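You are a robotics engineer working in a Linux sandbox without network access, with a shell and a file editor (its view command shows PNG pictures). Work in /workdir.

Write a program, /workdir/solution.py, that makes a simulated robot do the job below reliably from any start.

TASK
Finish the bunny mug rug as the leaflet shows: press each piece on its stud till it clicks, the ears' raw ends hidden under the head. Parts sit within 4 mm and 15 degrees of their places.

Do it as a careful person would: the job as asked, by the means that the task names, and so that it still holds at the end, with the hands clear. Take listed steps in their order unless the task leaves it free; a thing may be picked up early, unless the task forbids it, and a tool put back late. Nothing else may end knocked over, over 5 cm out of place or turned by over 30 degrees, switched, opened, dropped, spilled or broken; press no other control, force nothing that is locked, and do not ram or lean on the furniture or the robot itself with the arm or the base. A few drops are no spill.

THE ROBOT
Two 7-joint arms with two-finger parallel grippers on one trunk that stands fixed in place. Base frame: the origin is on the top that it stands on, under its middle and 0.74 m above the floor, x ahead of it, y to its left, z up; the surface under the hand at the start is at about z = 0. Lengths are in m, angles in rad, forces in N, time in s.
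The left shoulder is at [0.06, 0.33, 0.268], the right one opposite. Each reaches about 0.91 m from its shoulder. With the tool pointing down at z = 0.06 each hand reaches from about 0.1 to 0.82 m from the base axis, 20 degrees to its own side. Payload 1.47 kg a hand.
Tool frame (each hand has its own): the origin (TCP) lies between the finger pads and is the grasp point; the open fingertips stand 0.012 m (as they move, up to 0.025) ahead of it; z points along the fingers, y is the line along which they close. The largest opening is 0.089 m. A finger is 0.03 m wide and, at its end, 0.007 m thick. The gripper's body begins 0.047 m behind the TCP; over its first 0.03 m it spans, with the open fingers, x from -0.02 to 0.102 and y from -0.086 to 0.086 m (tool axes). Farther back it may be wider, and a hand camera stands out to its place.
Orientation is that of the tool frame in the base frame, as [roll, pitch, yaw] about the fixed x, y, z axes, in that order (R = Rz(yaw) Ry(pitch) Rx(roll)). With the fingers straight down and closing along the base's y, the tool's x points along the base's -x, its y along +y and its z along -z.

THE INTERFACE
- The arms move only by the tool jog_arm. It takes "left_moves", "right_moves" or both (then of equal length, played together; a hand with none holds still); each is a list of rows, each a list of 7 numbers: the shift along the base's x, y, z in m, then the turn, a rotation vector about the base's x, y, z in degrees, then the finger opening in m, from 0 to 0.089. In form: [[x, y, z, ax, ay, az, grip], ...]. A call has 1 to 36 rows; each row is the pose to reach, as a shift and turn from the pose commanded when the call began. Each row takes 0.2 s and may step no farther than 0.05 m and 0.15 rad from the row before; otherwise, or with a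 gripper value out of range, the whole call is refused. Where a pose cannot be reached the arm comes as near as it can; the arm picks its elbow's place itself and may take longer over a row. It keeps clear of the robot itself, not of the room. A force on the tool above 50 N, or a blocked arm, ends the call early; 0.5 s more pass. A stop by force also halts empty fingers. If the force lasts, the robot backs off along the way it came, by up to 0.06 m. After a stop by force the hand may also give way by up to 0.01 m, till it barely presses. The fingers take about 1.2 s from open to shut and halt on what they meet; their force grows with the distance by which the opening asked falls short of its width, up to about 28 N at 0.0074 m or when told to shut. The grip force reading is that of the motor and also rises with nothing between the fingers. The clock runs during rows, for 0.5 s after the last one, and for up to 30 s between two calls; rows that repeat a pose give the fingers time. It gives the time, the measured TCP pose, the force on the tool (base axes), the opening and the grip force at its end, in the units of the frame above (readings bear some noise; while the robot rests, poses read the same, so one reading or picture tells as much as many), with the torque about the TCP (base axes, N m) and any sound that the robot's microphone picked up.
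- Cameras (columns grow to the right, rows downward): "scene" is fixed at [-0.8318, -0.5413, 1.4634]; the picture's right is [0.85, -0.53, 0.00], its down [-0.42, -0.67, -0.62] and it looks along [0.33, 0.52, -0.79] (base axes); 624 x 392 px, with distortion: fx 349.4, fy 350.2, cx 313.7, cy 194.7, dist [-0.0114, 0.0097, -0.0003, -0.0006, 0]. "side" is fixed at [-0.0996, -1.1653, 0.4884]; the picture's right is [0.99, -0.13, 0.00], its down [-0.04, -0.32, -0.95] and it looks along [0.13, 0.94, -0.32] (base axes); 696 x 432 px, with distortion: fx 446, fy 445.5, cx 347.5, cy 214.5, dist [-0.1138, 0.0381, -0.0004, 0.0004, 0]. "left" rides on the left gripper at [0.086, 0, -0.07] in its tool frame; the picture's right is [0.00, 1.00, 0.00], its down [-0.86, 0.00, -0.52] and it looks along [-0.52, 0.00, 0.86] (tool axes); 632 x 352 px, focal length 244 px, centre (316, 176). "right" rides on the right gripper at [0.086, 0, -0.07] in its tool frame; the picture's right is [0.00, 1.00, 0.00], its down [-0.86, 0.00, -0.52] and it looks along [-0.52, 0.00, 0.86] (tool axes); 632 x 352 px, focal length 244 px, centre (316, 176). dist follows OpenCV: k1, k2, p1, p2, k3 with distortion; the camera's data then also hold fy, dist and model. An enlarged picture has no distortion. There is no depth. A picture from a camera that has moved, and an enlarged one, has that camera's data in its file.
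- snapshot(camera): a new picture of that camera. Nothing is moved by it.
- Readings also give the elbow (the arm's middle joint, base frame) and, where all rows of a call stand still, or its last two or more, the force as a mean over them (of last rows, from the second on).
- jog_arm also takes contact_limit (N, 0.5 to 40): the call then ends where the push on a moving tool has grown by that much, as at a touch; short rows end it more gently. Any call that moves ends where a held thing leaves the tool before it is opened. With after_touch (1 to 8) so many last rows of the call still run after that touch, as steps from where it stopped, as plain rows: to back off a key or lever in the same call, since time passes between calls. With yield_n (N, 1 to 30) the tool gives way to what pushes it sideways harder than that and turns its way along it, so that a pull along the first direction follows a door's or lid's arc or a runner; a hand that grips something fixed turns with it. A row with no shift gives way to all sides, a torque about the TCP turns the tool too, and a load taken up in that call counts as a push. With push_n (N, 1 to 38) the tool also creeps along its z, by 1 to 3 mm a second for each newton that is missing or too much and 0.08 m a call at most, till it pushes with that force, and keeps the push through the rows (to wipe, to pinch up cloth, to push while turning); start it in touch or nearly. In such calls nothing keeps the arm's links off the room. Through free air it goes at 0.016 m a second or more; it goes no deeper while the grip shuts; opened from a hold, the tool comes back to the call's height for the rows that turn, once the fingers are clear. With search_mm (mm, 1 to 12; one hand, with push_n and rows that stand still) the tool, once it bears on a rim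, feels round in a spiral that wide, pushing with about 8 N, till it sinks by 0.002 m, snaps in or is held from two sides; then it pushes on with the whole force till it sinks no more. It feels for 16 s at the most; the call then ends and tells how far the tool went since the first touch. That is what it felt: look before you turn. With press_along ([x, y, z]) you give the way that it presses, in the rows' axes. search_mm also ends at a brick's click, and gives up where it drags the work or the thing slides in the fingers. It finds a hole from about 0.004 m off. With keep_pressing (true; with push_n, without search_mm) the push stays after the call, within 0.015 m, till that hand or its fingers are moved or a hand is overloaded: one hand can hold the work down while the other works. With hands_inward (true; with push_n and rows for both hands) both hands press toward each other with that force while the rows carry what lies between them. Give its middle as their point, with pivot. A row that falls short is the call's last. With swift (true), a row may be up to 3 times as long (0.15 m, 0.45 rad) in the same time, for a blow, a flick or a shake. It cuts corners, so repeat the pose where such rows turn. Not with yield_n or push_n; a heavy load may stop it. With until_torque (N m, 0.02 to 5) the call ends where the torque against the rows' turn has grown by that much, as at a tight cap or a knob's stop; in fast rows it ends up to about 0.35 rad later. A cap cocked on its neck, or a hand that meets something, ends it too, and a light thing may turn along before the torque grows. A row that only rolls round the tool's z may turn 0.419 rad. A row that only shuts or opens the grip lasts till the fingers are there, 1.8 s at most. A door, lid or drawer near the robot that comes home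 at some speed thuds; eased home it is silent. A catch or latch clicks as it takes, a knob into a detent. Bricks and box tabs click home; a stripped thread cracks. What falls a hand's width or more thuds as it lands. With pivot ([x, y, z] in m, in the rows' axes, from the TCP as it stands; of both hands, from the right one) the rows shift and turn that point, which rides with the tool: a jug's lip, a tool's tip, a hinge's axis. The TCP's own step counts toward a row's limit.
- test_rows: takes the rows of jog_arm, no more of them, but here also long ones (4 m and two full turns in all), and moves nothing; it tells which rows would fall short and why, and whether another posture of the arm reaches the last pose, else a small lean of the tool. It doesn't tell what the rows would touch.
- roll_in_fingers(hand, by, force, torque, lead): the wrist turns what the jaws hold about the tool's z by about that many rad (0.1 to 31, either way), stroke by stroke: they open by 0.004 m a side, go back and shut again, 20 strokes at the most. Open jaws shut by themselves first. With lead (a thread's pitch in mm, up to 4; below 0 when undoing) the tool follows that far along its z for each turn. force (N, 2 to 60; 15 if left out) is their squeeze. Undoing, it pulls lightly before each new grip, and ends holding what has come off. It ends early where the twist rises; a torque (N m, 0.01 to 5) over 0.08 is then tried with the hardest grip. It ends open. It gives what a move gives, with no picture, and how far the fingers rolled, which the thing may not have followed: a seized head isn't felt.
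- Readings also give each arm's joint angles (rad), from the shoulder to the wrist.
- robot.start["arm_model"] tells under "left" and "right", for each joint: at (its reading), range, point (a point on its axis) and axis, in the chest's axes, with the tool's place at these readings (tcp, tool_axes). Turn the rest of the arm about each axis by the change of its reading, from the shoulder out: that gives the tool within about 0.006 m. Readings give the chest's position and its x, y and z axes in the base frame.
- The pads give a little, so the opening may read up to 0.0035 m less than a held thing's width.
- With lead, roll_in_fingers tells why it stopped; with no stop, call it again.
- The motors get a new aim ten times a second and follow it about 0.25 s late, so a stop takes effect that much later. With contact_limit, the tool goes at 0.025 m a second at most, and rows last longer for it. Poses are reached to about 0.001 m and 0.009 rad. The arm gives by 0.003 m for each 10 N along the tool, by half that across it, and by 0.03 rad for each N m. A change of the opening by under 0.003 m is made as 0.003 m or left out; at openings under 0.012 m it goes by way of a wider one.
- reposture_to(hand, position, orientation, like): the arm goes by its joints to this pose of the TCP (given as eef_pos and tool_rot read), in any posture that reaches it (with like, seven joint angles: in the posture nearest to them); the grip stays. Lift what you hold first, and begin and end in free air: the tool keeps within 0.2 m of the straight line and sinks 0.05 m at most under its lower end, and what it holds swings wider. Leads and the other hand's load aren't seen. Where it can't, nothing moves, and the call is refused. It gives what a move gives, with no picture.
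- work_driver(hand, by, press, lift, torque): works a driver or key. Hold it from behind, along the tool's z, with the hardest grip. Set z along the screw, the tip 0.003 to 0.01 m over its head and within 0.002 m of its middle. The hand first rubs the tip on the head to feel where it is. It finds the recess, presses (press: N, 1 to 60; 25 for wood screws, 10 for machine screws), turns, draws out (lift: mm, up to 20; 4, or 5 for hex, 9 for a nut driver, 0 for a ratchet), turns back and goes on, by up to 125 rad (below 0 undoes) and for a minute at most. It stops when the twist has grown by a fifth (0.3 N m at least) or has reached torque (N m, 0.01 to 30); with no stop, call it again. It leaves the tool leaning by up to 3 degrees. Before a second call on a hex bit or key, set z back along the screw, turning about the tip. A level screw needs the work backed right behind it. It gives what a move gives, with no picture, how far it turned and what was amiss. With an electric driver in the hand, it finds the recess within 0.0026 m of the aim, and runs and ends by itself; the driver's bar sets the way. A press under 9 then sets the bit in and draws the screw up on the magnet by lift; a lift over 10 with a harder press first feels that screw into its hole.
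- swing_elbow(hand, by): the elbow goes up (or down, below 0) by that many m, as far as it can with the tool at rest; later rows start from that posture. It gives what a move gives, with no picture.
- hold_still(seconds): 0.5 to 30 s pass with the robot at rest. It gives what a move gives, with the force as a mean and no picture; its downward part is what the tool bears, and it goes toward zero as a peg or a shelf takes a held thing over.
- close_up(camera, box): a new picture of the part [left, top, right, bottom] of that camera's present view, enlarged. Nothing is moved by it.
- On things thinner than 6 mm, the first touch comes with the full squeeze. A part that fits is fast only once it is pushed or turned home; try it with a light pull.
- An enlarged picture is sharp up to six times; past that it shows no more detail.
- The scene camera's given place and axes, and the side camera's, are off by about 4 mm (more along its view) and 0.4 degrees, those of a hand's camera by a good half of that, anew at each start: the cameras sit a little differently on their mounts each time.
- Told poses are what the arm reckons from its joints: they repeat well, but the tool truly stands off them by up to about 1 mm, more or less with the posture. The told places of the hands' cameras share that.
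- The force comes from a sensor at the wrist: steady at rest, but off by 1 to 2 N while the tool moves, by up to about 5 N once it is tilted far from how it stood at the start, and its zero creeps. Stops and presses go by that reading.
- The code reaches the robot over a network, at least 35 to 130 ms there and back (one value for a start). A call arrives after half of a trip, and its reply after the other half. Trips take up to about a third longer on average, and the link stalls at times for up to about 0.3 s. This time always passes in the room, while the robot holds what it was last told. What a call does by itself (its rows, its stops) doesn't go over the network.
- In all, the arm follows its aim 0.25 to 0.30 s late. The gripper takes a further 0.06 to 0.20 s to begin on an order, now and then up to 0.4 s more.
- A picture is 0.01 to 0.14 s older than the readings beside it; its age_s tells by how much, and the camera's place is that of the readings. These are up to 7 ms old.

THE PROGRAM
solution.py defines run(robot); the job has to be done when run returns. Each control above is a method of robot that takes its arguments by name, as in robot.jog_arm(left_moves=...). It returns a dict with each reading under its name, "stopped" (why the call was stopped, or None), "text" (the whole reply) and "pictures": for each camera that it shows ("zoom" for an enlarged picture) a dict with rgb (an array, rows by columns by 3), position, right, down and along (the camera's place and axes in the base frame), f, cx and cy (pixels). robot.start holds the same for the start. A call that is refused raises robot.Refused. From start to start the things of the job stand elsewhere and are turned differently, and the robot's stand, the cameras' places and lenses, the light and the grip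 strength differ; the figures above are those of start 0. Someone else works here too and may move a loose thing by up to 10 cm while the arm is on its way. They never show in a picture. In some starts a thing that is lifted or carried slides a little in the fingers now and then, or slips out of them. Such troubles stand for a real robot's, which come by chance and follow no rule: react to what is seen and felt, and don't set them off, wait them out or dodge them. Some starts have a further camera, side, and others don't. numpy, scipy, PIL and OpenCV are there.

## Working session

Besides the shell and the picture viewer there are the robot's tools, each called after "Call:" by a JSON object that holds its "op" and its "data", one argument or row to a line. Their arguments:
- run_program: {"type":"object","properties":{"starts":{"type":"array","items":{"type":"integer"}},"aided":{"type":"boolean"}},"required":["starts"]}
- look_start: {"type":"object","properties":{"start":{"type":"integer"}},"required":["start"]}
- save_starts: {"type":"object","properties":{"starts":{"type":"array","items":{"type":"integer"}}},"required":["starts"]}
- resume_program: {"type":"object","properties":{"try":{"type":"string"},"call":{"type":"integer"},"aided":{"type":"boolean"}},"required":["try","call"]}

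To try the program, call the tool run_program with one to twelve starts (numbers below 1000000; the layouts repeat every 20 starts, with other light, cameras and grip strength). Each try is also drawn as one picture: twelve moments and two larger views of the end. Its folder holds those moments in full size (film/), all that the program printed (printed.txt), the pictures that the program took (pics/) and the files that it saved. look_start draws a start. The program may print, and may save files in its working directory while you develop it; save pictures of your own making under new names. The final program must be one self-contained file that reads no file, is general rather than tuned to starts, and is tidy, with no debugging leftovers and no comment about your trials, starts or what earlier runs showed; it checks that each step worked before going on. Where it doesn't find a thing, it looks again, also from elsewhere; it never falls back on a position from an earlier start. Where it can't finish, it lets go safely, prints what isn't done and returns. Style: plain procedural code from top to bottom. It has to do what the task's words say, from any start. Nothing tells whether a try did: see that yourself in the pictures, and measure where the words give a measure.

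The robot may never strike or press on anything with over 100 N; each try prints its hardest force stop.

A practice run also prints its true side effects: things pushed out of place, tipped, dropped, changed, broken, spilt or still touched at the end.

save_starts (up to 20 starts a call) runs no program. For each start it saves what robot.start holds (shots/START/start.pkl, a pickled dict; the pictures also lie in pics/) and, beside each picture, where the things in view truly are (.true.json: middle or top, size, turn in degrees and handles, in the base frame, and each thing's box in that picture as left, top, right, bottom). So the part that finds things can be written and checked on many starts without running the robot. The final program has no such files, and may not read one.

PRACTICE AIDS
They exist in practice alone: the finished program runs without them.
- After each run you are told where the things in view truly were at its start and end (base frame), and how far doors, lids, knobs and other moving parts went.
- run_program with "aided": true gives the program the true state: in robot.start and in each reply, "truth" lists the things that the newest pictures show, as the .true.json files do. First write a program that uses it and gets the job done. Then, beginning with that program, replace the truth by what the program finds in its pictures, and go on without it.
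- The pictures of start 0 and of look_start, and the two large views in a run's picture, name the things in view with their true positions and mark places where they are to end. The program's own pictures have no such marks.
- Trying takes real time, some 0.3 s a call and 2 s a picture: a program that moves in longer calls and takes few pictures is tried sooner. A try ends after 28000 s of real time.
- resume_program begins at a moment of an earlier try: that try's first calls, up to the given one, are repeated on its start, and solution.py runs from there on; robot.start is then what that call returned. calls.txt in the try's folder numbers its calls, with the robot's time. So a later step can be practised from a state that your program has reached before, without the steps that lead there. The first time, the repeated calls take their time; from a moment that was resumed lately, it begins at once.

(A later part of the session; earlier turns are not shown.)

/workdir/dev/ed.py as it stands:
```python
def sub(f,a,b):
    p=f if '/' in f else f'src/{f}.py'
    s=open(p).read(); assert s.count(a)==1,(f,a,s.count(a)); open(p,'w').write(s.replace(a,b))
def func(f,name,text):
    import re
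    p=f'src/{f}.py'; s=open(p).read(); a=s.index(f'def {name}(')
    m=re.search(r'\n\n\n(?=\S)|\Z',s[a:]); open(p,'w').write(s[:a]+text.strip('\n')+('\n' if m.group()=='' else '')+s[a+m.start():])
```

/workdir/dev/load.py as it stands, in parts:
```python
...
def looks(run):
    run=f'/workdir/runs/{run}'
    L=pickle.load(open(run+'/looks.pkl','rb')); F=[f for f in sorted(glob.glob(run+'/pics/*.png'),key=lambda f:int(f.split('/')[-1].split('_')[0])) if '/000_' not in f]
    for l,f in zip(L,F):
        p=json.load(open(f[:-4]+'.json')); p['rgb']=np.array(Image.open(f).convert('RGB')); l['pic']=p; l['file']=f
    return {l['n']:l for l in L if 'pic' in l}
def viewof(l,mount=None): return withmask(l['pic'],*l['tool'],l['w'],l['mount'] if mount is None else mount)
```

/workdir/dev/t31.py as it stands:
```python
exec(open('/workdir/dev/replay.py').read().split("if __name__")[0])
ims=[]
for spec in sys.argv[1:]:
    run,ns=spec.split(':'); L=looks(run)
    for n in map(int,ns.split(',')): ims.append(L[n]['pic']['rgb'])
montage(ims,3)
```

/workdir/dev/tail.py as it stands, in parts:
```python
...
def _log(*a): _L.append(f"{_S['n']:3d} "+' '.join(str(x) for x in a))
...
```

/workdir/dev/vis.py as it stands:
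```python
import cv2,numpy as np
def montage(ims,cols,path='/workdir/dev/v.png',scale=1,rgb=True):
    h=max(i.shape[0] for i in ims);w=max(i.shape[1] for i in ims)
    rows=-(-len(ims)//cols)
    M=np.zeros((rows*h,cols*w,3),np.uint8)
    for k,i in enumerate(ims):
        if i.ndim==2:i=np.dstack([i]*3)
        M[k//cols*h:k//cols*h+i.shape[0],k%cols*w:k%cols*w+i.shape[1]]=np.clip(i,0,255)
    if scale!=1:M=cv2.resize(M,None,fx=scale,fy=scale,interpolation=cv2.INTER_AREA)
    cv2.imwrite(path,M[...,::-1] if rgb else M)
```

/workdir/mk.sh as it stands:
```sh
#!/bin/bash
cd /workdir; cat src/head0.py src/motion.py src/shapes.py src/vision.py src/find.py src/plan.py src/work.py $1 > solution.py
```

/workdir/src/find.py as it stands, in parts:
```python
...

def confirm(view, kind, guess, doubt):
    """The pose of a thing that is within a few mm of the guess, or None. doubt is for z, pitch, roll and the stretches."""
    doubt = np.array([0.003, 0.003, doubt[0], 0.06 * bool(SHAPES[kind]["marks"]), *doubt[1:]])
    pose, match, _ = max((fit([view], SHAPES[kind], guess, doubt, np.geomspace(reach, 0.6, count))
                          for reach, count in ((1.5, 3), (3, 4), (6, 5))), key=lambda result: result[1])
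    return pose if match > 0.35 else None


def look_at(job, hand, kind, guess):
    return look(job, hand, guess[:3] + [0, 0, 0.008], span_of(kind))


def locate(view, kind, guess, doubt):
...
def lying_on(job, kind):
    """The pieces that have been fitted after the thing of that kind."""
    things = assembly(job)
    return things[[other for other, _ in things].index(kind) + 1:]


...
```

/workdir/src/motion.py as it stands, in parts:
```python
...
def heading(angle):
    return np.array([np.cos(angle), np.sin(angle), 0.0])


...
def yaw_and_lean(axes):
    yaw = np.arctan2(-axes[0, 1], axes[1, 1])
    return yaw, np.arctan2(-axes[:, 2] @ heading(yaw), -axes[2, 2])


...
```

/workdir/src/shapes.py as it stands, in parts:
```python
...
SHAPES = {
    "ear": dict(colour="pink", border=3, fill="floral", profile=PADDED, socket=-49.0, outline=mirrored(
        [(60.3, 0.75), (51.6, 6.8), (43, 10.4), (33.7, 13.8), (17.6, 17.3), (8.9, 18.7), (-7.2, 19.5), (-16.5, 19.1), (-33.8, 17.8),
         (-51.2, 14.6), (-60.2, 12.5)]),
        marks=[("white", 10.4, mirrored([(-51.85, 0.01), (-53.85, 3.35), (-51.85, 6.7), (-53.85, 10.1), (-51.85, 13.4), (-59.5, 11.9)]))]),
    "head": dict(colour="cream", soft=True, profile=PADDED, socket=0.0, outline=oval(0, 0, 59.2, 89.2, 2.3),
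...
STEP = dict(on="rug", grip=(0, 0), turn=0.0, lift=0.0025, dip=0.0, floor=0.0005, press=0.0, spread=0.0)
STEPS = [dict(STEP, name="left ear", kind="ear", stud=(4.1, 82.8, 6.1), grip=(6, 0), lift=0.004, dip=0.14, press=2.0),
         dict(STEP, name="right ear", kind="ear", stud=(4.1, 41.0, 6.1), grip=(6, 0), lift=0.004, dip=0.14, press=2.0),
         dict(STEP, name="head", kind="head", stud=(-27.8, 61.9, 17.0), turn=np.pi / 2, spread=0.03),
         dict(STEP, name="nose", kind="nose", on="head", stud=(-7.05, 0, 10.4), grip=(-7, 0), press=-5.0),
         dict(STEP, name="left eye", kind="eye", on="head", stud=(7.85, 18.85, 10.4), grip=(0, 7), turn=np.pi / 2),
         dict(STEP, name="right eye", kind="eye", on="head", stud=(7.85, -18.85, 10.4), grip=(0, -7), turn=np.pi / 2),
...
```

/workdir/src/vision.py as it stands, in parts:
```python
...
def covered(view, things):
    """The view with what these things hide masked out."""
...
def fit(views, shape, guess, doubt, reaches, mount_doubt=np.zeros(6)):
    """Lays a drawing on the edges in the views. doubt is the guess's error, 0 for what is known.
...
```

```bash
cd /workdir; cat > dev/t43.py <<'E'
import sys,re,glob
name=sys.argv[1]
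for f in sorted(glob.glob('/workdir/runs/0[2-9][0-9]_*/log.txt')):
    run=f.split('/')[-2]
    if int(run[:3])<int(sys.argv[2]): continue
    L=[re.sub(r'\s+',' ',l).strip().replace('[ ','[').replace(' ]',']') for l in open(f)]
    step=''
    for i,l in enumerate(L):
        w=l.split()
        if len(w)<2: continue
        if w[1]=='STEP': step=' '.join(w[2:])
        if w[1]=='grasp': g=' '.join(w[2:6])
        if step==name and w[1]=='lower' and i+2<len(L) and ' seat ' in L[i+1] and ' see ' in L[i+2]:
            b=lambda s:re.findall(r'\[([^\]]*)\]',s)
            print(run,g,'| low',b(l)[0],'F',b(l)[1],'| base',' '.join(b(L[i+1])[0].split()[:4]),'| piece',' '.join(b(L[i+2])[0].split()[:4]))
E
python3 dev/t43.py "right ear" 21
```

```text
021_start1 right fits r0.624 wrist-51 | low 0.4 0.3 1.7 F 0.8 0.1 0.7 | base -2. 0.3 0.4 0.2 | piece -1.3 0.3 0.4 0.1
021_start19 left fits r0.399 wrist45 | low 0.3 -0.1 2.8 F -0.6 -0.2 1.2 | base -1.6 -0.1 0.3 0.2 | piece -0.7 -0.2 0.5 -0.
022_start2 right fits r0.381 wrist-17 | low 0.2 0. 2.2 F 0.8 -0.1 0.5 | base -1.4 -0.2 0.2 0.2 | piece -0.7 -0.2 0.4 0.1
022_start3 right fits r0.413 wrist-122 | low 0.2 0.2 3. F 0.1 -0.7 0.5 | base -1.5 0.5 0. 0.3 | piece -0.8 0.5 0.4 -0.2
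022_start4 right fits r0.259 wrist-16 | low 0.2 0.2 3.2 F 0. 0. 1. | base 0.7 -0. -0. -0. | piece -0.3 0.2 0.3 0.2
022_start5 left fits r0.356 wrist-1 | low 0.7 -0.2 2.8 F 0.6 -0.1 0.3 | base -0.8 -0.2 -0.1 0.1 | piece -0. -0.2 0. -0.
023_start6 right fits r0.463 wrist59 | low 0.3 -0.3 2.5 F 0.1 0.3 1.2 | base -1.3 0.1 0.2 0.1 | piece -0.7 -0.2 0.2 -0.1
023_start7 right fits r0.239 wrist-22 | low 0.6 -0.2 2.3 F 0.3 -0.3 0.6 | base 0.1 0.1 0.2 -0. | piece -0.9 0.4 0.3 0.4
023_start8 right fits r0.316 wrist-27 | low 0.1 0.7 2.9 F -0.3 0.2 1.5 | base 0.1 0.3 0.3 -0. | piece -1.1 0.7 0.7 0.4
023_start9 right fits r0.373 wrist-103 | low 0.2 0.3 3.7 F 0.1 -0.7 0.4 | base -1.3 -0.1 0.3 0.2 | piece -0.5 0.1 0.2 0.3
024_start10 right fits r0.355 wrist112 | low 0.4 -0.6 2.8 F 0.2 0.4 0.7 | base -1.1 -0.2 -0. 0.1 | piece -0.2 -0.3 0.3 -0.2
024_start11 right fits r0.587 wrist-50 | low -0. 0.1 2.9 F -0.3 -0.2 0.4 | base -1.8 0.2 -0.1 0.2 | piece -1. 0.3 0.1 0.1
024_start12 right fits r0.453 wrist73 | low 0.2 0.5 2.3 F 0.2 -0.4 0.7 | base -1.7 0.3 0.1 0.3 | piece -0.9 0.5 0.5 0.2
024_start13 right fits r0.534 wrist-46 | low 0.3 -0.1 2.9 F 0.2 0.4 1.1 | base -1.6 0.3 0.2 0.2 | piece -0.9 -0.1 0.2 -0.3
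024_start14 right fits r0.445 wrist80 | low -0.3 0. 3.2 F -0.2 -0.9 1.3 | base 0.1 0.1 0.2 0. | piece -0.9 0.1 0.5 0.
024_start15 right fits r0.352 wrist51 | low 0.7 -0.1 2.8 F 0.2 -0.2 1.1 | base 0.7 0.7 0.2 0. | piece -0.2 0.6 0.5 -0.3
025_start0 right fits r0.627 wrist-63 | low 0.2 0.4 2.8 F 0.1 0.3 0.1 | base -1.6 0.2 0.1 0. | piece -0.7 0.4 0.2 0.1
025_start16 right fits r0.375 wrist13 | low 0.2 0.4 2.7 F 0.4 -0.9 0.4 | base -1.6 0.6 0.2 0.3 | piece -0.9 0.5 0.4 -0.1
025_start17 right fits r0.625 wrist129 | low 0.6 0.1 4. F -0.2 -0.6 1.3 | base 0.6 0. 0.2 -0.1 | piece -0.1 0.7 0.4 0.7
025_start18 left fits r0.318 wrist2 | low 0.9 0.1 2.7 F 0.6 0.3 0.4 | base -0.9 0.3 0.4 0.2 | piece -0.1 0.5 0.6 0.1
026_start0 right fits r0.622 wrist-51 | low 0.7 0.1 2.4 F -0.2 0. 0.8 | base -1.2 0.2 0.1 0. | piece -0.3 0. 0.2 -0.2
026_start13 right fits r0.535 wrist-46 | low 0.4 0.1 2.9 F -0.2 1. 0.4 | base -1.1 0. 0.1 0.3 | piece -0.5 0.2 0.2 0.
026_start16 right fits r0.371 wrist20 | low 0.5 0.1 2.5 F 0.5 0.1 0.9 | base -0.9 0.4 -0.1 0.1 | piece -0. 0.7 0.4 0.
026_start17 right fits r0.476 wrist-147 | low 0.4 0.6 2.7 F -0.3 0.1 1.1 | base -0.4 0.4 -0.4 0. | piece -0.7 -0.2 0. -0.2
026_start18 left fits r0.565 wrist77 | low 0.4 -0.6 4.7 F 0.5 0.1 -0.3 | base -1. -0.3 0.5 0.3 | piece -0.4 0. 0.5 -0.2
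026_start19 left fits r0.399 wrist45 | low 0.7 -0.3 3. F -0.3 0.1 0.8 | base -1.4 -0.5 0.3 0.1 | piece -0.6 -0.5 0.6 -0.1
027_start1 right fits r0.613 wrist-50 | low 0.4 -0.2 2.1 F 0.7 0. 0.9 | base -1.4 3.1 0.2 0.5 | piece -0.9 0.1 0.2 -3.8
027_start1 right fits r0.627 wrist-52 | low 0.6 -0.3 2.3 F 0.5 -0.1 0. | base -0.3 1.7 0.1 1.6 | piece -0.4 0.1 0.2 -1.9
027_start1 right fits r0.616 wrist-55 | low 0.4 0.2 1.9 F 0.1 -0.1 0.2 | base -0.9 2.4 0.4 1. | piece -0.7 -0.1 0.2 -2.4
027_start1 right fits r0.583 wrist53 | low -0.1 -0.3 1.5 F 0.4 -0.6 0.8 | base -2. 2.2 0.3 0.5 | piece -1.5 0.4 0.2 -2.6
027_start1 right fits r0.584 wrist57 | low 0.4 0.1 2.1 F 0.8 -0.3 0. | base -1.4 1. -0. 0.3 | piece -0.5 -0.4 0.1 -1.6
027_start13 right fits r0.264 wrist94 | low 0.7 0.5 1.9 F 0.7 0.1 0.3 | base -1.6 0.1 0.2 0.2 | piece -0.9 0.4 0.2 0.3
027_start18 left fits r0.626 wrist73 | low 0.1 -0.3 4. F 0.4 -0.1 0.1 | base -1.4 -0.3 0.3 0.2 | piece -0.4 -0.4 0.4 -0.1
```

```bash
cd /workdir; cat > dev/t44.py <<'E'
exec(open('/workdir/dev/load.py').read())
for run,ns in (('027_start1',(143,220,221,228,229,279)),('027_start13',None),('026_start19',None)):
    L=looks(run)
    if ns is None:
        ns=[n for n,l in L.items() if l.get('kind')=='ear' and 0.02<l['guess'][2]<0.026][-1:]
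    for n in ns:
        l=L[n]; print(run,n,'tool',l['tool'][0]*1000,np.degrees(yaw_and_lean(l['tool'][1])),'w',l['w'],'guess',l['guess'][:3]*1000,np.degrees(l['guess'][3:6]))
        for t in l['truth']:
            if t['name'].endswith('ear'): print('     ',t['centre'],t['foot_top_z'],t['yaw'],t['tilt'])
E
python3 dev/t44.py; python3 dev/t31.py 027_start1:220,221,228,229
```

```text
027_start1 143 tool [440.   50.8  85.1] [179.89  -0.23] w 0.0624 guess [440.13  51.11  10.63] [-0.18  0.    0.  ]
      [0.438, 0.054, 0.016] [0.01, 0.022] -88.0 1
      [0.236, -0.334, 0.008] [0.003, 0.013] 167.0 0
027_start1 220 tool [444.3  10.5  51.9] [-178.91   -0.11] w 0.0389 guess [384.95 -31.53   3.83] [0.42 0.   0.  ]
      [0.438, 0.054, 0.015] [0.01, 0.02] -88.0 0
      [0.439, 0.01, 0.029] [0.023, 0.034] -89.0 0
027_start1 221 tool [444.3  10.5  51.9] [-178.91   -0.11] w 0.0389 guess [438.13  10.38  23.45] [ 0.8  -0.73 -0.35]
      [0.438, 0.054, 0.015] [0.01, 0.02] -88.0 0
      [0.439, 0.01, 0.029] [0.023, 0.034] -89.0 0
027_start1 228 tool [437.8  10.4  85. ] [-179.48   -0.  ] w 0.0627 guess [384.74 -31.4    3.54] [0.41 0.   0.  ]
      [0.436, 0.057, 0.015] [0.01, 0.02] -88.0 0
      [0.437, 0.01, 0.016] [0.01, 0.022] -93.0 1
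027_start1 229 tool [437.8  10.4  85. ] [-179.48   -0.  ] w 0.0627 guess [437.55   9.97  10.64] [0.41 0.   0.  ]
      [0.436, 0.057, 0.015] [0.01, 0.02] -88.0 0
      [0.437, 0.01, 0.016] [0.01, 0.022] -93.0 1
027_start1 279 tool [442.3  13.6  51.8] [-179.08    0.29] w 0.0389 guess [435.45  13.43  23.59] [ 0.92 -1.2  -0.06]
      [0.436, 0.057, 0.015] [0.01, 0.02] -88.0 0
      [0.436, 0.014, 0.029] [0.023, 0.034] -89.0 0
027_start13 124 tool [395.9 -88.4  52. ] [179.31   0.  ] w 0.0389 guess [388.42 -87.77  22.8 ] [-0.17 -1.77  0.13]
      [0.389, -0.047, 0.015] [0.01, 0.02] -91.0 0
      [0.388, -0.088, 0.028] [0.023, 0.033] -90.0 0
026_start19 125 tool [445.7  60.5  51.9] [179.48  -0.  ] w 0.0388 guess [439.74  60.74  23.18] [ 0.05 -0.79  0.49]
      [0.439, 0.102, 0.015] [0.01, 0.02] -90.0 0
      [0.439, 0.061, 0.029] [0.024, 0.034] -90.0 0
```

View /workdir/dev/v.png

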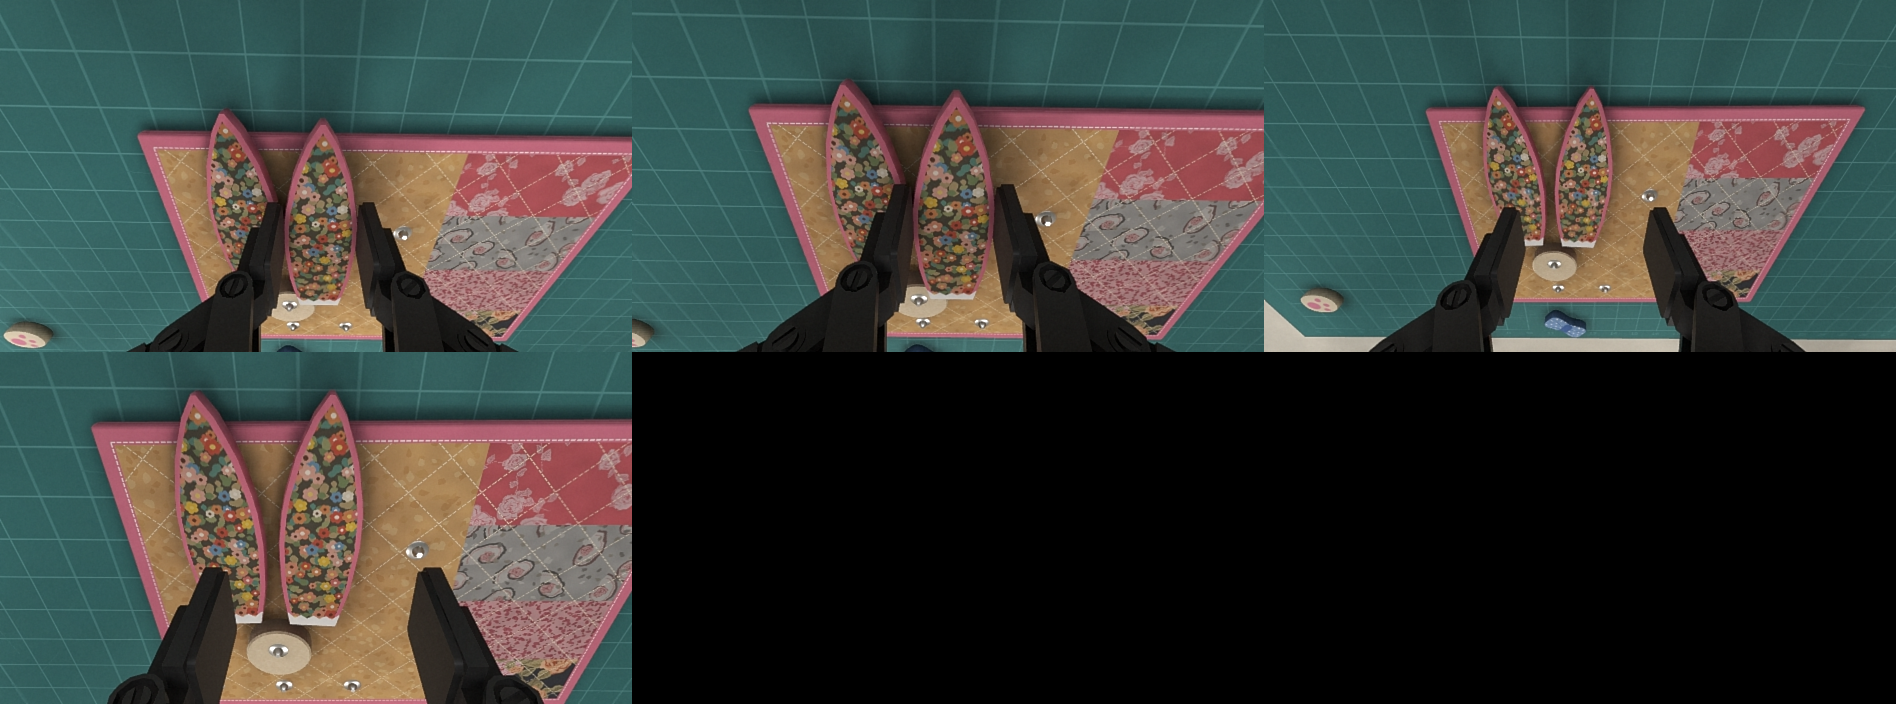

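```bash
cd /workdir; sed 's/  */ /g; s/ 0\. 0\. \]/]/; s/\[ /[/g; s/ \]/]/g' runs/027_start1/log.txt | awk '$1+0>=466 && $1+0<=565' | cut -c1-150; python3 dev/t43.py head 21
```

```text
466 put down [301.9 178.5 3. 6.] tip 0.0
466 -> False t 777.0
466 STEP head
470 locate head [3.5 7.1 0.8 -6.5 0.1 -0.3] @ [302 178 3 6] s0.82 m 90 T(306,186,z3,y-1,t0)
470 grasp right fits r0.571 wrist25 lean-0.00 W59.2
472 lower left [0.5 0.4 -0.1] F[-0.1 0. -0.2] w68.6 g0.1
474 see head [-0.4 0.4 -0. 0.3 0.5 0.4] @ [305 186 3 0] m 78 T(306,186,z3,y0,t0)
476 pick True F[0.2 -0.1 -0.5] w50.5 g4.3
480 seat rug [-1.6 -1.7 0.8 1.4 0.1 0.2] @ [378 -22 4 4] m 61 T(371,-24,z3,y6,t0)
481 see head [-0.2 0.2 -0. 0.1 0.2 0.4] @ [346 38 49 5] m 71 T(347,38,z49,y4,t0)
483 seat rug [-0.2 -0.1 -0.6 0. -0. 0.2] @ [377 -24 4 6] m 59 T(371,-24,z3,y6,t0)
484 see head [0.5 0.2 0. 0. 0. 0.2] @ [342 35 35 6] m 74 T(344,35,z34,y5,t0)
487 lower left [0.4 0.4 5.3] F[-0.3 -0.6 0.5] w50.5 g4.2
491 seat rug [-0.3 -0. 0.3 -0.1 0.1 -0.1] @ [376 -24 4 6] m 55 T(371,-24,z3,y6,t0)
492 see head [-0.1 -0.4 1.6 -0.5 5.3 -0.1] @ [343 35 22 6] m 79 T(344,35,z20,y5,t7)
496 lower left [0.4 0.3 5.5] F[-0.4 -0.8 0.8] w29.7 g0.2
506 ! stopped in row 7 (right hand): the held thing left the tool; the commanded pose is now the measured one []
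506 press [3, 9, 13, 18, 20, 23, 28, 32, 35, 0]
506 press_home False
506 -> False t 824.5
506 STEP head
510 locate head [1.2 0.2 14.1 0.3 7. 0.4] @ [342 35 10 5] s0.68 m 85 T(345,35,z20,y5,t7)
513 locate head [0.4 -0.8 13.3 -0.5 6.7 -0.3] @ [344 35 10 6] s0.71 m 80 T(345,35,z20,y5,t7)
517 locate head [-0.3 0.7 14. 0.5 7. 0.5] @ [344 34 10 5] s0.67 m 85 T(345,35,z20,y5,t7)
517 grasp right SHIFT r0.462 wrist43 lean-0.00 W59.2
520 lower left [-0. 0.7 4.3] F[-0.8 -0.5 1.] w68.6 g0.1
523 pick True F[0.1 -0.1 -0.3] w50.8 g3.9
527 lower left [-0.1 -0.1 -0.2] F[-0.4 -0.3 0.6] w50.8 g3.5
529 put down [331.9 179. 3. 4.9] tip 0.0
529 -> False t 863.6
529 STEP head
532 locate head [-0.4 0.6 0.7 0.1 0.6 -0.2] @ [332 179 3 5] s0.84 m 90 T(332,179,z3,y5,t0)
532 grasp right fits r0.577 wrist33 lean-0.00 W59.2
534 lower left [0. 0.5 -0.3] F[0. -0.2 -0.1] w69.3 g0.1
536 see head [-0.7 0.3 -0. 0.2 0.3 0.4] @ [332 180 3 5] m 80 T(332,179,z3,y5,t0)
538 pick True F[0.2 -0.3 -0.4] w50.8 g5.4
541 seat rug [-6.2 -0.9 -0.4 -0.1 0.1 -0.2] @ [376 -24 4 6] m 91 T(371,-24,z3,y6,t0)
542 see head [0.4 -0.1 -0. 0.1 0.2 0.4] @ [342 35 49 6] m 75 T(343,35,z49,y5,t0)
544 seat rug [-0. -0.1 -0.1 0. 0.1 -0.1] @ [370 -25 4 6] m 93 T(371,-24,z3,y6,t0)
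545 see head [-0.2 -0.6 0. -0. 0.1 0.1] @ [337 34 33 5] m 76 T(337,33,z33,y5,t0)
548 lower left [0.5 0.1 3.] F[0.1 -0.4 0.8] w50.8 g5.6
552 seat rug [0.7 -0.4 0.2 -0.1 0.1 -0.1] @ [370 -25 4 6] m 79 T(371,-25,z3,y6,t0)
553 see head [0.7 0.3 0.7 -0.1 0.5 0.4] @ [336 34 22 6] m 86 T(338,34,z22,y5,t0)
557 lower left [0.3 0.6 3.4] F[0.2 -0.3 0.6] w29.7 g0.5
562 ! None ['heard: snap']
563 press [4, 9, 12, 17, 19, 0]
563 press_home True
563 -> True t 904.5
563 STEP nose
021_start1 right fits r0.510 wrist-94 | low 0.3 0.2 3.5 F -0.4 -0.1 0. | base 0.3 -0.9 0.3 -0.1 | piece 0.3 0.1 0.7 -0.4
021_start19 left fits r0.189 wrist-41 | low 0.2 -0.2 3.4 F -0.3 -0.2 1. | base 0.1 0.5 0.2 -0.1 | piece 0.3 0. 0.4 -0.2
022_start2 right fits r0.560 wrist22 | low 0.2 0.1 2.9 F 0.5 0. 0.6 | base 0.6 -0.1 0.1 -0. | piece 0.4 -0.4 0.5 0.1
022_start3 right fits r0.468 wrist-45 | low 0.3 0. 3.9 F 0.1 -0.9 0.3 | base -0.2 -1.1 0.5 0. | piece -0.1 -0.3 1. -0.5
022_start4 left fits r0.418 wrist-4 | low 0.1 -0.5 3.5 F -0.5 0.5 1.2 | base 0.1 0.1 0.2 -0.1 | piece 0.1 -0.2 0.5 0.2
022_start5 left fits r0.319 wrist-32 | low 0.8 -0.5 2.2 F -0.3 0. 0.4 | base 1.1 -0.2 0.3 -0.1 | piece 0.7 -0.8 -0.4 1.
023_start6 left fits r0.284 wrist47 | low 0.3 0.4 3.1 F -0.4 0.3 0.4 | base 0.2 1. 0.5 -0.2 | piece 0.5 0.6 0.8 -0.3
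023_start7 right fits r0.513 wrist-89 | low 0.1 0.1 3.6 F -0.1 -0.4 0.2 | base 0.6 -1. 0.4 0. | piece 0.3 -0.3 0.7 -0.
023_start8 left fits r0.315 wrist79 | low 0.4 0.2 3.3 F -0.7 0.4 0.6 | base 0.1 -0.1 0.5 -0. | piece 0.4 0.3 0.8 -0.5
023_start9 left fits r0.372 wrist36 | low 0.5 -0. 3.5 F -0.1 0.6 0.6 | base 0.2 -0.7 0.4 -0. | piece 0.4 -0.2 0.8 0.1
024_start10 right fits r0.481 wrist-15 | low 0.1 0.4 3.9 F -0.5 0.2 0.8 | base 0.3 -1. 0.2 0.1 | piece 0.2 -0.2 0.7 -0.6
024_start11 left fits r0.268 wrist-55 | low 0.5 -0. 3.9 F -0.1 -0.1 0.6 | base 0.4 1.3 0.3 -0.1 | piece 0.6 0.9 0.5 -0.4
024_start12 left fits r0.287 wrist70 | low 0.1 -0.2 2.7 F 0.1 0.4 0.8 | base -0.1 -0.3 0.2 -0.1 | piece -0.1 -0.7 0.5 0.1
024_start14 left fits r0.458 wrist79 | low -0.4 0.5 3.5 F -0.4 0.7 0.9 | base -0.9 0.9 0.2 0. | piece -0.8 0.4 0.5 -0.1
024_start15 left fits r0.262 wrist-40 | low -0.3 -0.4 2.8 F 0.1 0. 0.9 | base 0.3 0.4 0.1 -0.1 | piece 0.4 0.1 0.4 0.1
025_start16 left fits r0.325 wrist-48 | low 0.4 -0.1 3. F -0.1 -0.3 1. | base 0.6 -0.1 0.1 -0.1 | piece 0.9 -0.5 0.5 0.1
025_start17 left fits r0.317 wrist-12 | low -0.3 -0.3 3.8 F 1.1 0. 1.1 | base 0.2 0.5 0.4 -0.1 | piece 0.3 0.3 0.8 0.
025_start18 left fits r0.266 wrist-45 | low 0.2 0.3 3.5 F -0.1 0.5 0.1 | base 0.1 1.2 0.2 -0.2 | piece 0.4 0.7 0.6 0.1
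026_start0 right fits r0.596 wrist3 | low 0.6 0.8 3.2 F -0.2 0.3 -0.3 | base 0.8 0.3 0. -0.1 | piece 1. 0.9 0.6 0.3
026_start13 left fits r0.305 wrist-24 | low 0.4 -0.2 3.3 F -0.1 0. 0.4 | base 0.1 -0.4 0.3 -0. | piece 0.2 -0.7 0.6 -0.2
026_start16 left fits r0.281 wrist-55 | low -0.3 -0.5 3.5 F -0.1 -1. 0.1 | base -0.3 0. 0. -0. | piece -0.1 -0.4 0.4 -0.3
026_start17 left fits r0.194 wrist63 | low -0.3 0.1 4.4 F 0.2 0.2 -0.6 | base -0.3 0.8 0.1 -0.1 | piece -0.3 0.6 0.6 -0.
026_start18 left fits r0.253 wrist31 | low -0.1 0.3 3.7 F -0.3 0.2 0.3 | base -0.4 1.1 0.7 -0.1 | piece -0.2 0.6 0.9 -0.4
026_start19 left fits r0.189 wrist-41 | low 0.4 -0.5 3.7 F -0.2 -0.4 0.3 | base 0.2 0.5 0.1 -0.1 | piece 0.4 -0.1 0.5 -0.4
027_start1 right fits r0.571 wrist25 | low 0.4 0.4 5.3 F -0.3 -0.6 0.5 | base -0.3 -0. 0.3 -0.1 | piece -0.1 -0.4 1.6 -0.5
027_start1 right fits r0.577 wrist33 | low 0.5 0.1 3. F 0.1 -0.4 0.8 | base 0.7 -0.4 0.2 -0.1 | piece 0.7 0.3 0.7 -0.1
027_start13 right fits r0.323 wrist21 | low 0.2 0.3 4.1 F 0. 0.3 0.3 | base 0.7 -1.2 0.3 0. | piece 0.7 -0.7 0.7 -0.1
027_start18 left fits r0.254 wrist31 | low 0.1 -0. 3.2 F 0.3 0.2 0.3 | base 0.4 0.4 0.4 -0.2 | piece 0.5 -0.2 0.7 -0.3
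```

```bash
cd /workdir; python3 - <<'E'
exec(open('dev/ed.py').read())
func('find','confirm','''
def confirm(view, kind, guess, doubt):
    """The pose of a thing that is within a few mm of the guess, or None. doubt is for z, pitch, roll and the stretches."""
    shape = SHAPES[kind]
    doubt = np.array([0.003, 0.003, doubt[0], 0.06 * bool(shape["marks"]), *doubt[1:]])
    fits = [fit([view], shape, guess, doubt, np.geomspace(reach, 0.6, count)) for reach, count in ((1.5, 3), (3, 4), (6, 5))]
    for aside in np.arange(6) * np.pi / 3:
        if kind == "rug" and max(match for _, match, _ in fits) < 0.75:
            fits.append(fit([view], shape, guess + 0.009 * np.pad(heading(aside), (0, 5)), doubt, np.geomspace(6, 0.6, 5)))
    pose, match, _ = max(fits, key=lambda result: result[1])
    return pose if match > 0.35 else None
''')
sub('shapes','''stud=(4.1, 82.8, 6.1), grip=(6, 0), lift=0.004, dip=0.14, press=2.0)''','''stud=(4.1, 82.8, 6.1), grip=(6, 0), lift=0.004, dip=0.14, press=2.0)''')
sub('shapes','''stud=(4.1, 41.0, 6.1), grip=(6, 0), lift=0.004, dip=0.14, press=2.0)''','''stud=(4.1, 41.0, 6.1), grip=(6, 0), lift=0.004, dip=0.14, floor=0.013, press=2.0)''')
E
cat > dev/t45.py <<'E'
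exec(open('/workdir/dev/load.py').read())
import re
def old(view,kind,guess,doubt):
    doubt=np.array([0.003,0.003,doubt[0],0.06,*doubt[1:]])
    pose,match,_=max((fit([view],SHAPES[kind],guess,doubt,np.geomspace(r,0.6,c)) for r,c in((1.5,3),(3,4),(6,5))),key=lambda r:r[1]); return pose if match>.35 else None
rng=np.random.default_rng(0); J=[]
for run in('027_start1','027_start13','026_start17'):
    L=looks(run); job=dict(done=[]); step=None
    for l in open(f'runs/{run}/log.txt'):
        w=l.split()
        if w[1]=='STEP': step=next(s for s in STEPS if s['name']==' '.join(w[2:]))
        if w[1]=='->' and w[2]=='True': job['done'].append(step)
        if w[1]=='seat' and w[2]=='rug' and int(re.search(r' m (\d+)',l).group(1))>75 and rng.random()<0.4:
            k=L[int(w[0])]; job['rug']=k['found']; nxt=L.get(int(w[0])+1)
            if nxt is None or 'guess' not in nxt: continue
            J.append((covered(viewof(k),lying_on(job,'rug')+[(step['kind'],nxt['guess'])]),k['found'],k['doubt']))
def f(i):
    v,p,d=J[i]; r=np.random.default_rng(i); out=[]
    for dist in(0.004,0.008,0.012,0.016):
        g=p+np.pad(dist*heading(r.random()*7),(0,5))+np.eye(8)[3]*r.normal()*0.025
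        for c in(old,confirm):
            q=c(v,'rug',g,d); out.append(0 if q is None else 1 if np.hypot(*(q-p)[:2])<0.0012 else -1)
    return out
from multiprocessing import Pool
t=time.time()
with Pool(2) as P: R=np.array(P.map(f,range(len(J))))
print(len(J),time.time()-t); print('ok',(R==1).sum(0),'none',(R==0).sum(0),'wrong',(R==-1).sum(0))
E
python3 dev/t45.py
```

```text
31 22.031559944152832
ok [31 31 23 31  3 29  0 20] none [0 0 0 0 6 0 7 0] wrong [ 0  0  8  0 22  2 24 11]
```

```bash
cd /workdir; for k in rug head; do cat runs/02[1-7]_*/log.txt | grep -E "(seat|see) $k .*@" | grep -E "seat|rug" | sed -E 's/.* m ([0-9]+).*/\1/' | sort -n | awk -v k=$k '{a[NR]=$1} END{printf "%s n=%d:",k,NR; for(i=1;i<=25;i++) printf " %d",a[i]; print " median",a[int(NR/2)]}'; done; grep -E "(seat|see) rug .* m ([0-5][0-9]|6[0-9]|[0-9]) " runs/02[1-7]_*/log.txt | sed 's/  */ /g' | cut -c1-150
```

```text
rug n=660: 10 16 26 41 45 46 46 48 50 50 50 51 51 51 52 52 52 53 53 53 53 54 54 54 55 median 90
head n=230: 60 63 64 65 65 66 67 67 68 68 69 69 69 69 69 70 70 70 70 71 71 72 72 72 72 median 82
runs/022_start2/log.txt:128 seat rug [ 0.7 1.9 0.1 -0. -0. -0. ] @ [384 -83 4 1] m 53 T(385,-79,z3,y0,t0)
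runs/022_start2/log.txt:131 seat rug [ 0.2 -0.1 0. -0. -0. -0.1] @ [385 -81 4 1] m 56 T(385,-79,z3,y0,t0)
runs/022_start2/log.txt:139 seat rug [ 0.6 -0.1 0.1 -0. -0. -0. ] @ [385 -81 4 1] m 63 T(385,-79,z3,y0,t0)
runs/022_start2/log.txt:332 seat rug [ 0.6 0.2 0. -0.1 0.1 -0. ] @ [387 -77 4 0] m 61 T(386,-77,z3,y0,t0)
runs/022_start2/log.txt:335 seat rug [-0.1 0.1 -0.1 -0. -0. 0. ] @ [388 -77 4 0] m 54 T(386,-77,z3,y0,t0)
runs/022_start2/log.txt:343 seat rug [ 0.2 -0. 0.4 -0.2 0.1 0. ] @ [388 -77 4 0] m 56 T(387,-78,z3,y0,t0)
runs/022_start2/log.txt:371 seat rug [-1.2 -2.9 -0.9 0.5 -0. -0. ] @ [388 -77 4 0] m 58 T(387,-78,z3,y0,t0)
runs/022_start2/log.txt:374 seat rug [-0.4 -0.1 0. 0. -0.1 -0. ] @ [387 -80 4 0] m 51 T(387,-78,z3,y0,t0)
runs/022_start2/log.txt:382 seat rug [ 0.4 0.1 -0. -0. 0. -0. ] @ [386 -80 4 0] m 58 T(387,-78,z3,y0,t0)
runs/022_start2/log.txt:455 seat rug [ 1. 0.8 0.3 -0.1 -0. 0.1] @ [388 -79 3 0] m 52 T(388,-77,z3,y0,t0)
runs/022_start2/log.txt:458 seat rug [-0.1 0.2 0.2 0.2 0. -0.1] @ [389 -79 4 0] m 46 T(388,-77,z3,y0,t0)
runs/022_start2/log.txt:465 seat rug [-0.3 -0.4 -0.1 -0.1 0. 0.1] @ [389 -78 4 0] m 54 T(388,-77,z3,y0,t0)
runs/022_start3/log.txt:129 seat rug [ 0.9 0.8 0.1 -0.1 0.1 -0.1] @ [383 -29 3 1] m 65 T(385,-28,z3,y1,t0)
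runs/022_start3/log.txt:132 seat rug [ 0.2 -0.1 -0.4 0. 0.1 -0.1] @ [384 -28 4 1] m 61 T(385,-28,z3,y1,t0)
runs/022_start3/log.txt:140 seat rug [-0.2 -1.1 0.5 0. 0.1 -0.1] @ [384 -28 3 1] m 59 T(385,-29,z3,y1,t0)
runs/022_start3/log.txt:348 seat rug [-0.2 0.1 0.2 -0. 0.1 -0.1] @ [385 -29 4 1] m 65 T(386,-30,z3,y1,t0)
runs/022_start3/log.txt:386 seat rug [-0.7 -0.8 -0.8 -0.1 0.1 0. ] @ [385 -29 4 1] m 60 T(386,-30,z3,y1,t0)
runs/022_start3/log.txt:389 seat rug [-0.1 -0.5 0. 0. 0. -0. ] @ [385 -30 3 1] m 50 T(386,-30,z3,y1,t0)
runs/022_start3/log.txt:397 seat rug [-0.7 0.3 0.3 -0. 0.1 -0. ] @ [385 -30 3 1] m 58 T(385,-30,z3,y1,t0)
runs/022_start3/log.txt:529 seat rug [ 0.4 -0.3 0. -0.3 -0. 0.1] @ [385 -29 3 1] m 56 T(386,-29,z3,y1,t0)
runs/022_start3/log.txt:532 seat rug [ 0.4 0.2 0.2 0.1 0. -0.1] @ [385 -30 3 1] m 48 T(386,-29,z3,y1,t0)
runs/022_start3/log.txt:539 seat rug [-0.2 -0. -0. -0.2 -0.1 0.1] @ [386 -30 4 1] m 52 T(386,-29,z3,y1,t0)
runs/022_start4/log.txt:229 seat rug [-0.4 0.5 0.4 -0.1 -0. -0.1] @ [ 389 -180 4 1] m 53 T(387,-180,z3,y0,t0)
runs/022_start4/log.txt:232 seat rug [-0.1 -0.2 -0.3 -0. -0.1 -0.1] @ [ 388 -179 4 0] m 56 T(387,-180,z3,y0,t0)
runs/022_start4/log.txt:240 seat rug [ 0.1 0.1 0.2 -0.1 -0. -0.1] @ [ 388 -180 4 0] m 65 T(387,-180,z3,y0,t0)
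runs/022_start4/log.txt:364 seat rug [ 2.1 0.5 -0.1 0.1 0. 0. ] @ [ 388 -180 4 0] m 66 T(389,-179,z3,y0,t0)
runs/022_start4/log.txt:406 seat rug [ 0.4 0.8 0.9 -0.4 -0. -0.1] @ [ 390 -180 3 0] m 64 T(389,-179,z3,y0,t0)
runs/022_start4/log.txt:409 seat rug [ 0. -0.2 -0.5 0. -0.1 -0.1] @ [ 390 -179 4 0] m 55 T(389,-179,z3,y0,t0)
runs/022_start4/log.txt:417 seat rug [-0.3 0.1 0.4 0. 0. -0.1] @ [ 390 -179 3 0] m 61 T(389,-179,z3,y0,t0)
runs/022_start4/log.txt:446 seat rug [-0.2 -1.2 -0.4 0.5 -0. 0.2] @ [ 390 -179 4 0] m 59 T(389,-180,z3,y0,t0)
runs/022_start4/log.txt:449 seat rug [ 0.2 -0.2 -0. 0. -0.1 0.1] @ [ 390 -180 3 1] m 51 T(389,-180,z3,y0,t0)
runs/022_start4/log.txt:457 seat rug [-0.9 -0.2 0.1 -0. -0. 0.2] @ [ 390 -181 3 1] m 59 T(388,-180,z3,y0,t0)
runs/022_start4/log.txt:480 seat rug [ 0.3 0.1 0.1 0. -0. 0.1] @ [ 389 -181 4 1] m 69 T(389,-179,z3,y0,t0)
runs/022_start4/log.txt:491 seat rug [0.3 0.9 0.2 0.1 0. 0.1] @ [ 389 -181 4 1] m 69 T(389,-179,z3,y0,t0)
runs/022_start4/log.txt:518 seat rug [ 0.5 0.8 0. -0.5 -0.1 0. ] @ [ 389 -180 4 1] m 53 T(389,-178,z3,y0,t0)
runs/022_start4/log.txt:521 see rug [ 0.5 0.2 0.1 0.2 -0.1 -0.1] @ [ 390 -179 4 0] m 45 T(389,-178,z3,y0,t0)
runs/022_start4/log.txt:528 seat rug [-0.3 -0.1 -0.1 -0.2 -0.1 0. ] @ [ 390 -179 4 0] m 52 T(389,-178,z3,y0,t0)
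runs/022_start5/log.txt:174 seat rug [0. 0.1 0.3 0. 0. 0. ] @ [388 21 3 0] m 55 T(387,20,z3,y0,t0)
runs/022_start5/log.txt:195 seat rug [ 0. 0.1 -0. 0. 0. 0.1] @ [388 21 3 0] m 56 T(387,20,z3,y0,t0)
runs/022_start5/log.txt:198 seat rug [-0. -0.1 -0.2 -0. -0.1 0. ] @ [388 21 3 0] m 56 T(387,20,z3,y0,t0)
runs/022_start5/log.txt:207 seat rug [ 1.1 -0.2 0.3 -0.1 -0. 0.1] @ [388 21 3 0] m 67 T(388,20,z3,y0,t0)
runs/022_start5/log.txt:377 seat rug [-0.2 -0.1 0.5 0.4 0. 0. ] @ [390 21 3 0] m 64 T(389,21,z3,y0,t0)
runs/022_start5/log.txt:380 seat rug [-0.1 0.2 -0.4 0. -0.1 -0. ] @ [390 20 4 0] m 56 T(389,21,z3,y0,t0)
runs/022_start5/log.txt:388 seat rug [ 0. 0.5 0.3 -0. 0. -0. ] @ [390 21 3 0] m 61 T(389,21,z3,y0,t0)
runs/022_start5/log.txt:415 seat rug [-1.2 0.2 -0.4 -0.1 -0. 0.1] @ [390 21 3 0] m 60 T(389,22,z3,y0,t0)
runs/022_start5/log.txt:418 seat rug [-0. -0.1 -0. 0.1 -0.1 0.1] @ [389 21 3 0] m 51 T(389,22,z3,y0,t0)
runs/022_start5/log.txt:427 seat rug [-0.6 0.5 0.3 -0.1 -0. 0.1] @ [389 21 3 0] m 59 T(388,22,z3,y0,t0)
runs/022_start5/log.txt:480 seat rug [ 2.2 0.8 -0.2 -0.3 -0.1 -0. ] @ [388 22 3 0] m 67 T(388,22,z3,y-1,t0)
runs/022_start5/log.txt:491 seat rug [ 1.3 0.2 -0.1 0.3 -0. 0.1] @ [390 23 3 -1] m 69 T(390,22,z3,y0,t0)
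runs/022_start5/log.txt:515 seat rug [ 0.6 -0.8 0.7 -0.2 -0.1 0.1] @ [391 23 3 0] m 50 T(390,22,z3,y0,t0)
runs/022_start5/log.txt:537 seat rug [-0.1 -0. 0. 0.1 -0.1 0.1] @ [392 22 4 0] m 53 T(390,22,z3,y0,t0)
runs/022_start5/log.txt:540 seat rug [ 0.5 0.2 -0.1 0.1 -0. -0.1] @ [392 22 4 0] m 46 T(390,22,z3,y0,t0)
runs/022_start5/log.txt:547 seat rug [-0.3 -0.3 0.1 -0.1 -0.1 0.1] @ [392 22 4 0] m 54 T(390,22,z3,y0,t0)
runs/023_start8/log.txt: 74 seat rug [-1.5 -0.4 0.2 0.3 0. 0.1] @ [387 21 3 1] m 66 T(386,20,z3,y0,t0)
runs/023_start8/log.txt:183 seat rug [ 0.1 -0.1 0.5 -0. 0.1 -0.2] @ [387 22 3 1] m 62 T(388,20,z3,y0,t0)
runs/023_start8/log.txt:515 seat rug [ 0.9 -0.8 0.4 0.2 0. 0. ] @ [389 23 3 0] m 69 T(390,21,z3,y0,t0)
runs/025_start16/log.txt:1509 see rug [ 2.1 2.9 2.4 -0.7 -0.2 0.1] @ [254 -87 3 352] m 41 T(255,-86,z3,y-9,t2)
runs/025_start16/log.txt:1512 seat rug [0.2 1. 0.6 0.1 0. 0.1] @ [256 -84 5 351] m 50 T(255,-86,z3,y-9,t2)
runs/025_start16/log.txt:1534 seat rug [ 0.8 1.3 2.7 -0.2 -0.1 0.3] @ [256 -83 6 351] m 64 T(255,-86,z3,y-9,t2)
runs/025_start16/log.txt:1545 seat rug [-0.2 -0.8 0.3 -0.3 -0.2 0.2] @ [257 -81 8 351] m 58 T(255,-86,z3,y-9,t2)
runs/025_start16/log.txt:1574 seat rug [-0.2 0.3 -0.2 0.2 -0. 0.2] @ [257 -82 9 351] m 63 T(255,-86,z3,y-9,t2)
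runs/025_start16/log.txt:1577 seat rug [ 0.1 0.2 -0.1 0. -0.1 0.3] @ [257 -81 8 351] m 69 T(255,-86,z3,y-9,t2)
runs/025_start16/log.txt:1686 see rug None @ [253 -85 3 351] m 10 T(205,-81,z3,y5,t2)
runs/025_start16/log.txt:1732 see rug None @ [204 -79 3 6] m 16 T(187,-80,z3,y10,t2)
runs/026_start0/log.txt:261 see rug None @ [385 -30 4 0] m 26 T(376,-15,z3,y1,t0)
runs/027_start1/log.txt:480 seat rug [-1.6 -1.7 0.8 1.4 0.1 0.2] @ [378 -22 4 4] m 61 T(371,-24,z3,y6,t0)
runs/027_start1/log.txt:483 seat rug [-0.2 -0.1 -0.6 0. -0. 0.2] @ [377 -24 4 6] m 59 T(371,-24,z3,y6,t0)
runs/027_start1/log.txt:491 seat rug [-0.3 -0. 0.3 -0.1 0.1 -0.1] @ [376 -24 4 6] m 55 T(371,-24,z3,y6,t0)
```

```bash
cd /workdir; cat > dev/tiptail.py <<'E'


# ---- tip test: topples each button before it is fitted
_T=dict(count={},name=None)
_dd=dome_direction
def dome_direction(job,hand,piece):
    n=_T['count'][_T['name']]=_T['count'].get(_T['name'],0)+1
    r=_dd(job,hand,piece)
    if n==1: _log('FORCE TIP'); return np.array([0,0,-1.])
    if n==2 and _T['name']!='left eye' and r[2]==0: _log('FORCE DOWN'); return -r
    return r
_ds=do_step
def do_step(job,step):
    _T['name']=step['name']; job['upset']|={'eye','nose'}
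    if step['kind'] not in('head','nose','eye'): return True
    if not _ds(job,step): _log('GAVE UP',step['name']); print('gave up',step['name'])
    return True
def inspect(job): return []
TRIES=10
E
cat dev/tail.py dev/tiptail.py > dev/tail_tip.py; ./mk.sh dev/tail_tip.py
```

```text
(no output)
```

Call:
{"op": "run_program", "data": {
  "starts": [12,15],
  "aided": true
}}

```text
start 12: the program ran to its end; ended at 732 s after 460 calls; force stops 0; side effects: none; picture: runs/028_start12/film.png
truly, at the start (base frame, m): padded floral ear middle [0.254, 0.233, 0.008], turned -79.0 degrees; padded floral ear middle [0.51, -0.337, 0.008], turned -17.0 degrees; felt paw middle [0.545, 0.096, 0.008], turned 170.0 degrees; felt paw middle [0.262, -0.456, 0.008], turned 153.0 degrees; dotted bow middle [0.403, 0.287, 0.008], turned 150.0 degrees; felt carrot middle [0.396, -0.398, 0.008], turned 47.0 degrees; felt bunny head middle [0.178, 0.054, 0.009], turned 18.0 degrees; button eye middle [0.323, -0.465, 0.007], turned -2.0 degrees; button eye middle [0.361, -0.247, 0.008], turned 33.0 degrees; button nose middle [0.463, -0.451, 0.008], turned -111.0 degrees; bunny mug rug middle [0.387, -0.08, 0.014], turned -90.0 degrees; teal class mat middle [0.382, -0.08, 0.002], turned -90.0 degrees; leaflet middle [0.677, -0.08, 0.133], turned -90.0 degrees
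truly, at the end (base frame, m): padded floral ear middle [0.254, 0.233, 0.008], turned -79.0 degrees; padded floral ear middle [0.51, -0.337, 0.008], turned -17.0 degrees; felt paw middle [0.545, 0.096, 0.008], turned 170.0 degrees; felt paw middle [0.262, -0.456, 0.008], turned 153.0 degrees; dotted bow middle [0.403, 0.287, 0.008], turned 150.0 degrees; felt carrot middle [0.396, -0.397, 0.008], turned 47.0 degrees; felt bunny head middle [0.36, -0.015, 0.028], turned -90.0 degrees; button eye middle [0.368, -0.034, 0.036], turned 124.0 degrees; button nose middle [0.353, -0.015, 0.036], turned -31.0 degrees; red fabric middle [0.314, -0.623, 0.021], its own corners [[0.376, -0.675, 0.014], [0.322, -0.529, 0.003], [0.314, -0.665, 0.045], [0.292, -0.782, 0.001]], 20% lying open
Every piece has clicked; all are in place.
Not done: left ear, right ear, left paw, right paw, carrot, bow
calls 460 surveys 1 steps 17

start 15: the program ran to its end; ended at 865 s after 531 calls; force stops 0; side effects: none; picture: runs/028_start15/film.png
truly, at the start (base frame, m): padded floral ear middle [0.487, 0.297, 0.008], turned 87.0 degrees; padded floral ear middle [0.436, -0.156, 0.008], turned 152.0 degrees; felt paw middle [0.25, 0.355, 0.008], turned -17.0 degrees; felt paw middle [0.238, -0.093, 0.008], turned 32.0 degrees; dotted bow middle [0.312, 0.35, 0.008], turned 14.0 degrees; felt carrot middle [0.232, 0.006, 0.008], turned -160.0 degrees; felt bunny head middle [0.214, 0.211, 0.01], turned -10.0 degrees; button eye middle [0.477, -0.251, 0.008], turned -159.0 degrees; button eye middle [0.396, -0.337, 0.005], turned -95.0 degrees; button nose middle [0.344, -0.228, 0.008], turned 144.0 degrees; leaflet middle [0.677, 0.07, 0.133], turned -90.0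 degrees; bunny mug rug middle [0.387, 0.07, 0.014], turned -90.0 degrees; teal class mat middle [0.382, 0.07, 0.002], turned -90.0 degrees
truly, at the end (base frame, m): padded floral ear middle [0.487, 0.297, 0.008], turned 87.0 degrees; padded floral ear middle [0.436, -0.156, 0.008], turned 152.0 degrees; felt paw middle [0.25, 0.355, 0.008], turned -17.0 degrees; felt paw middle [0.238, -0.093, 0.008], turned 32.0 degrees; dotted bow middle [0.312, 0.35, 0.008], turned 14.0 degrees; felt carrot middle [0.232, 0.006, 0.008], turned -160.0 degrees; felt bunny head middle [0.361, 0.133, 0.028], turned -90.0 degrees; button eye middle [0.369, 0.152, 0.036], turned 130.0 degrees; button eye middle [0.369, 0.114, 0.036], turned -157.0 degrees; button nose middle [0.354, 0.134, 0.036], turned 158.0 degrees; red fabric middle [0.314, -0.473, 0.021], its own corners [[0.376, -0.525, 0.014], [0.322, -0.379, 0.002], [0.314, -0.515, 0.045], [0.292, -0.632, 0.001]], 20% lying open
Every piece has clicked; all are in place.
Not done: left ear, right ear, left paw, right paw, carrot, bow
calls 531 surveys 1 steps 19
```

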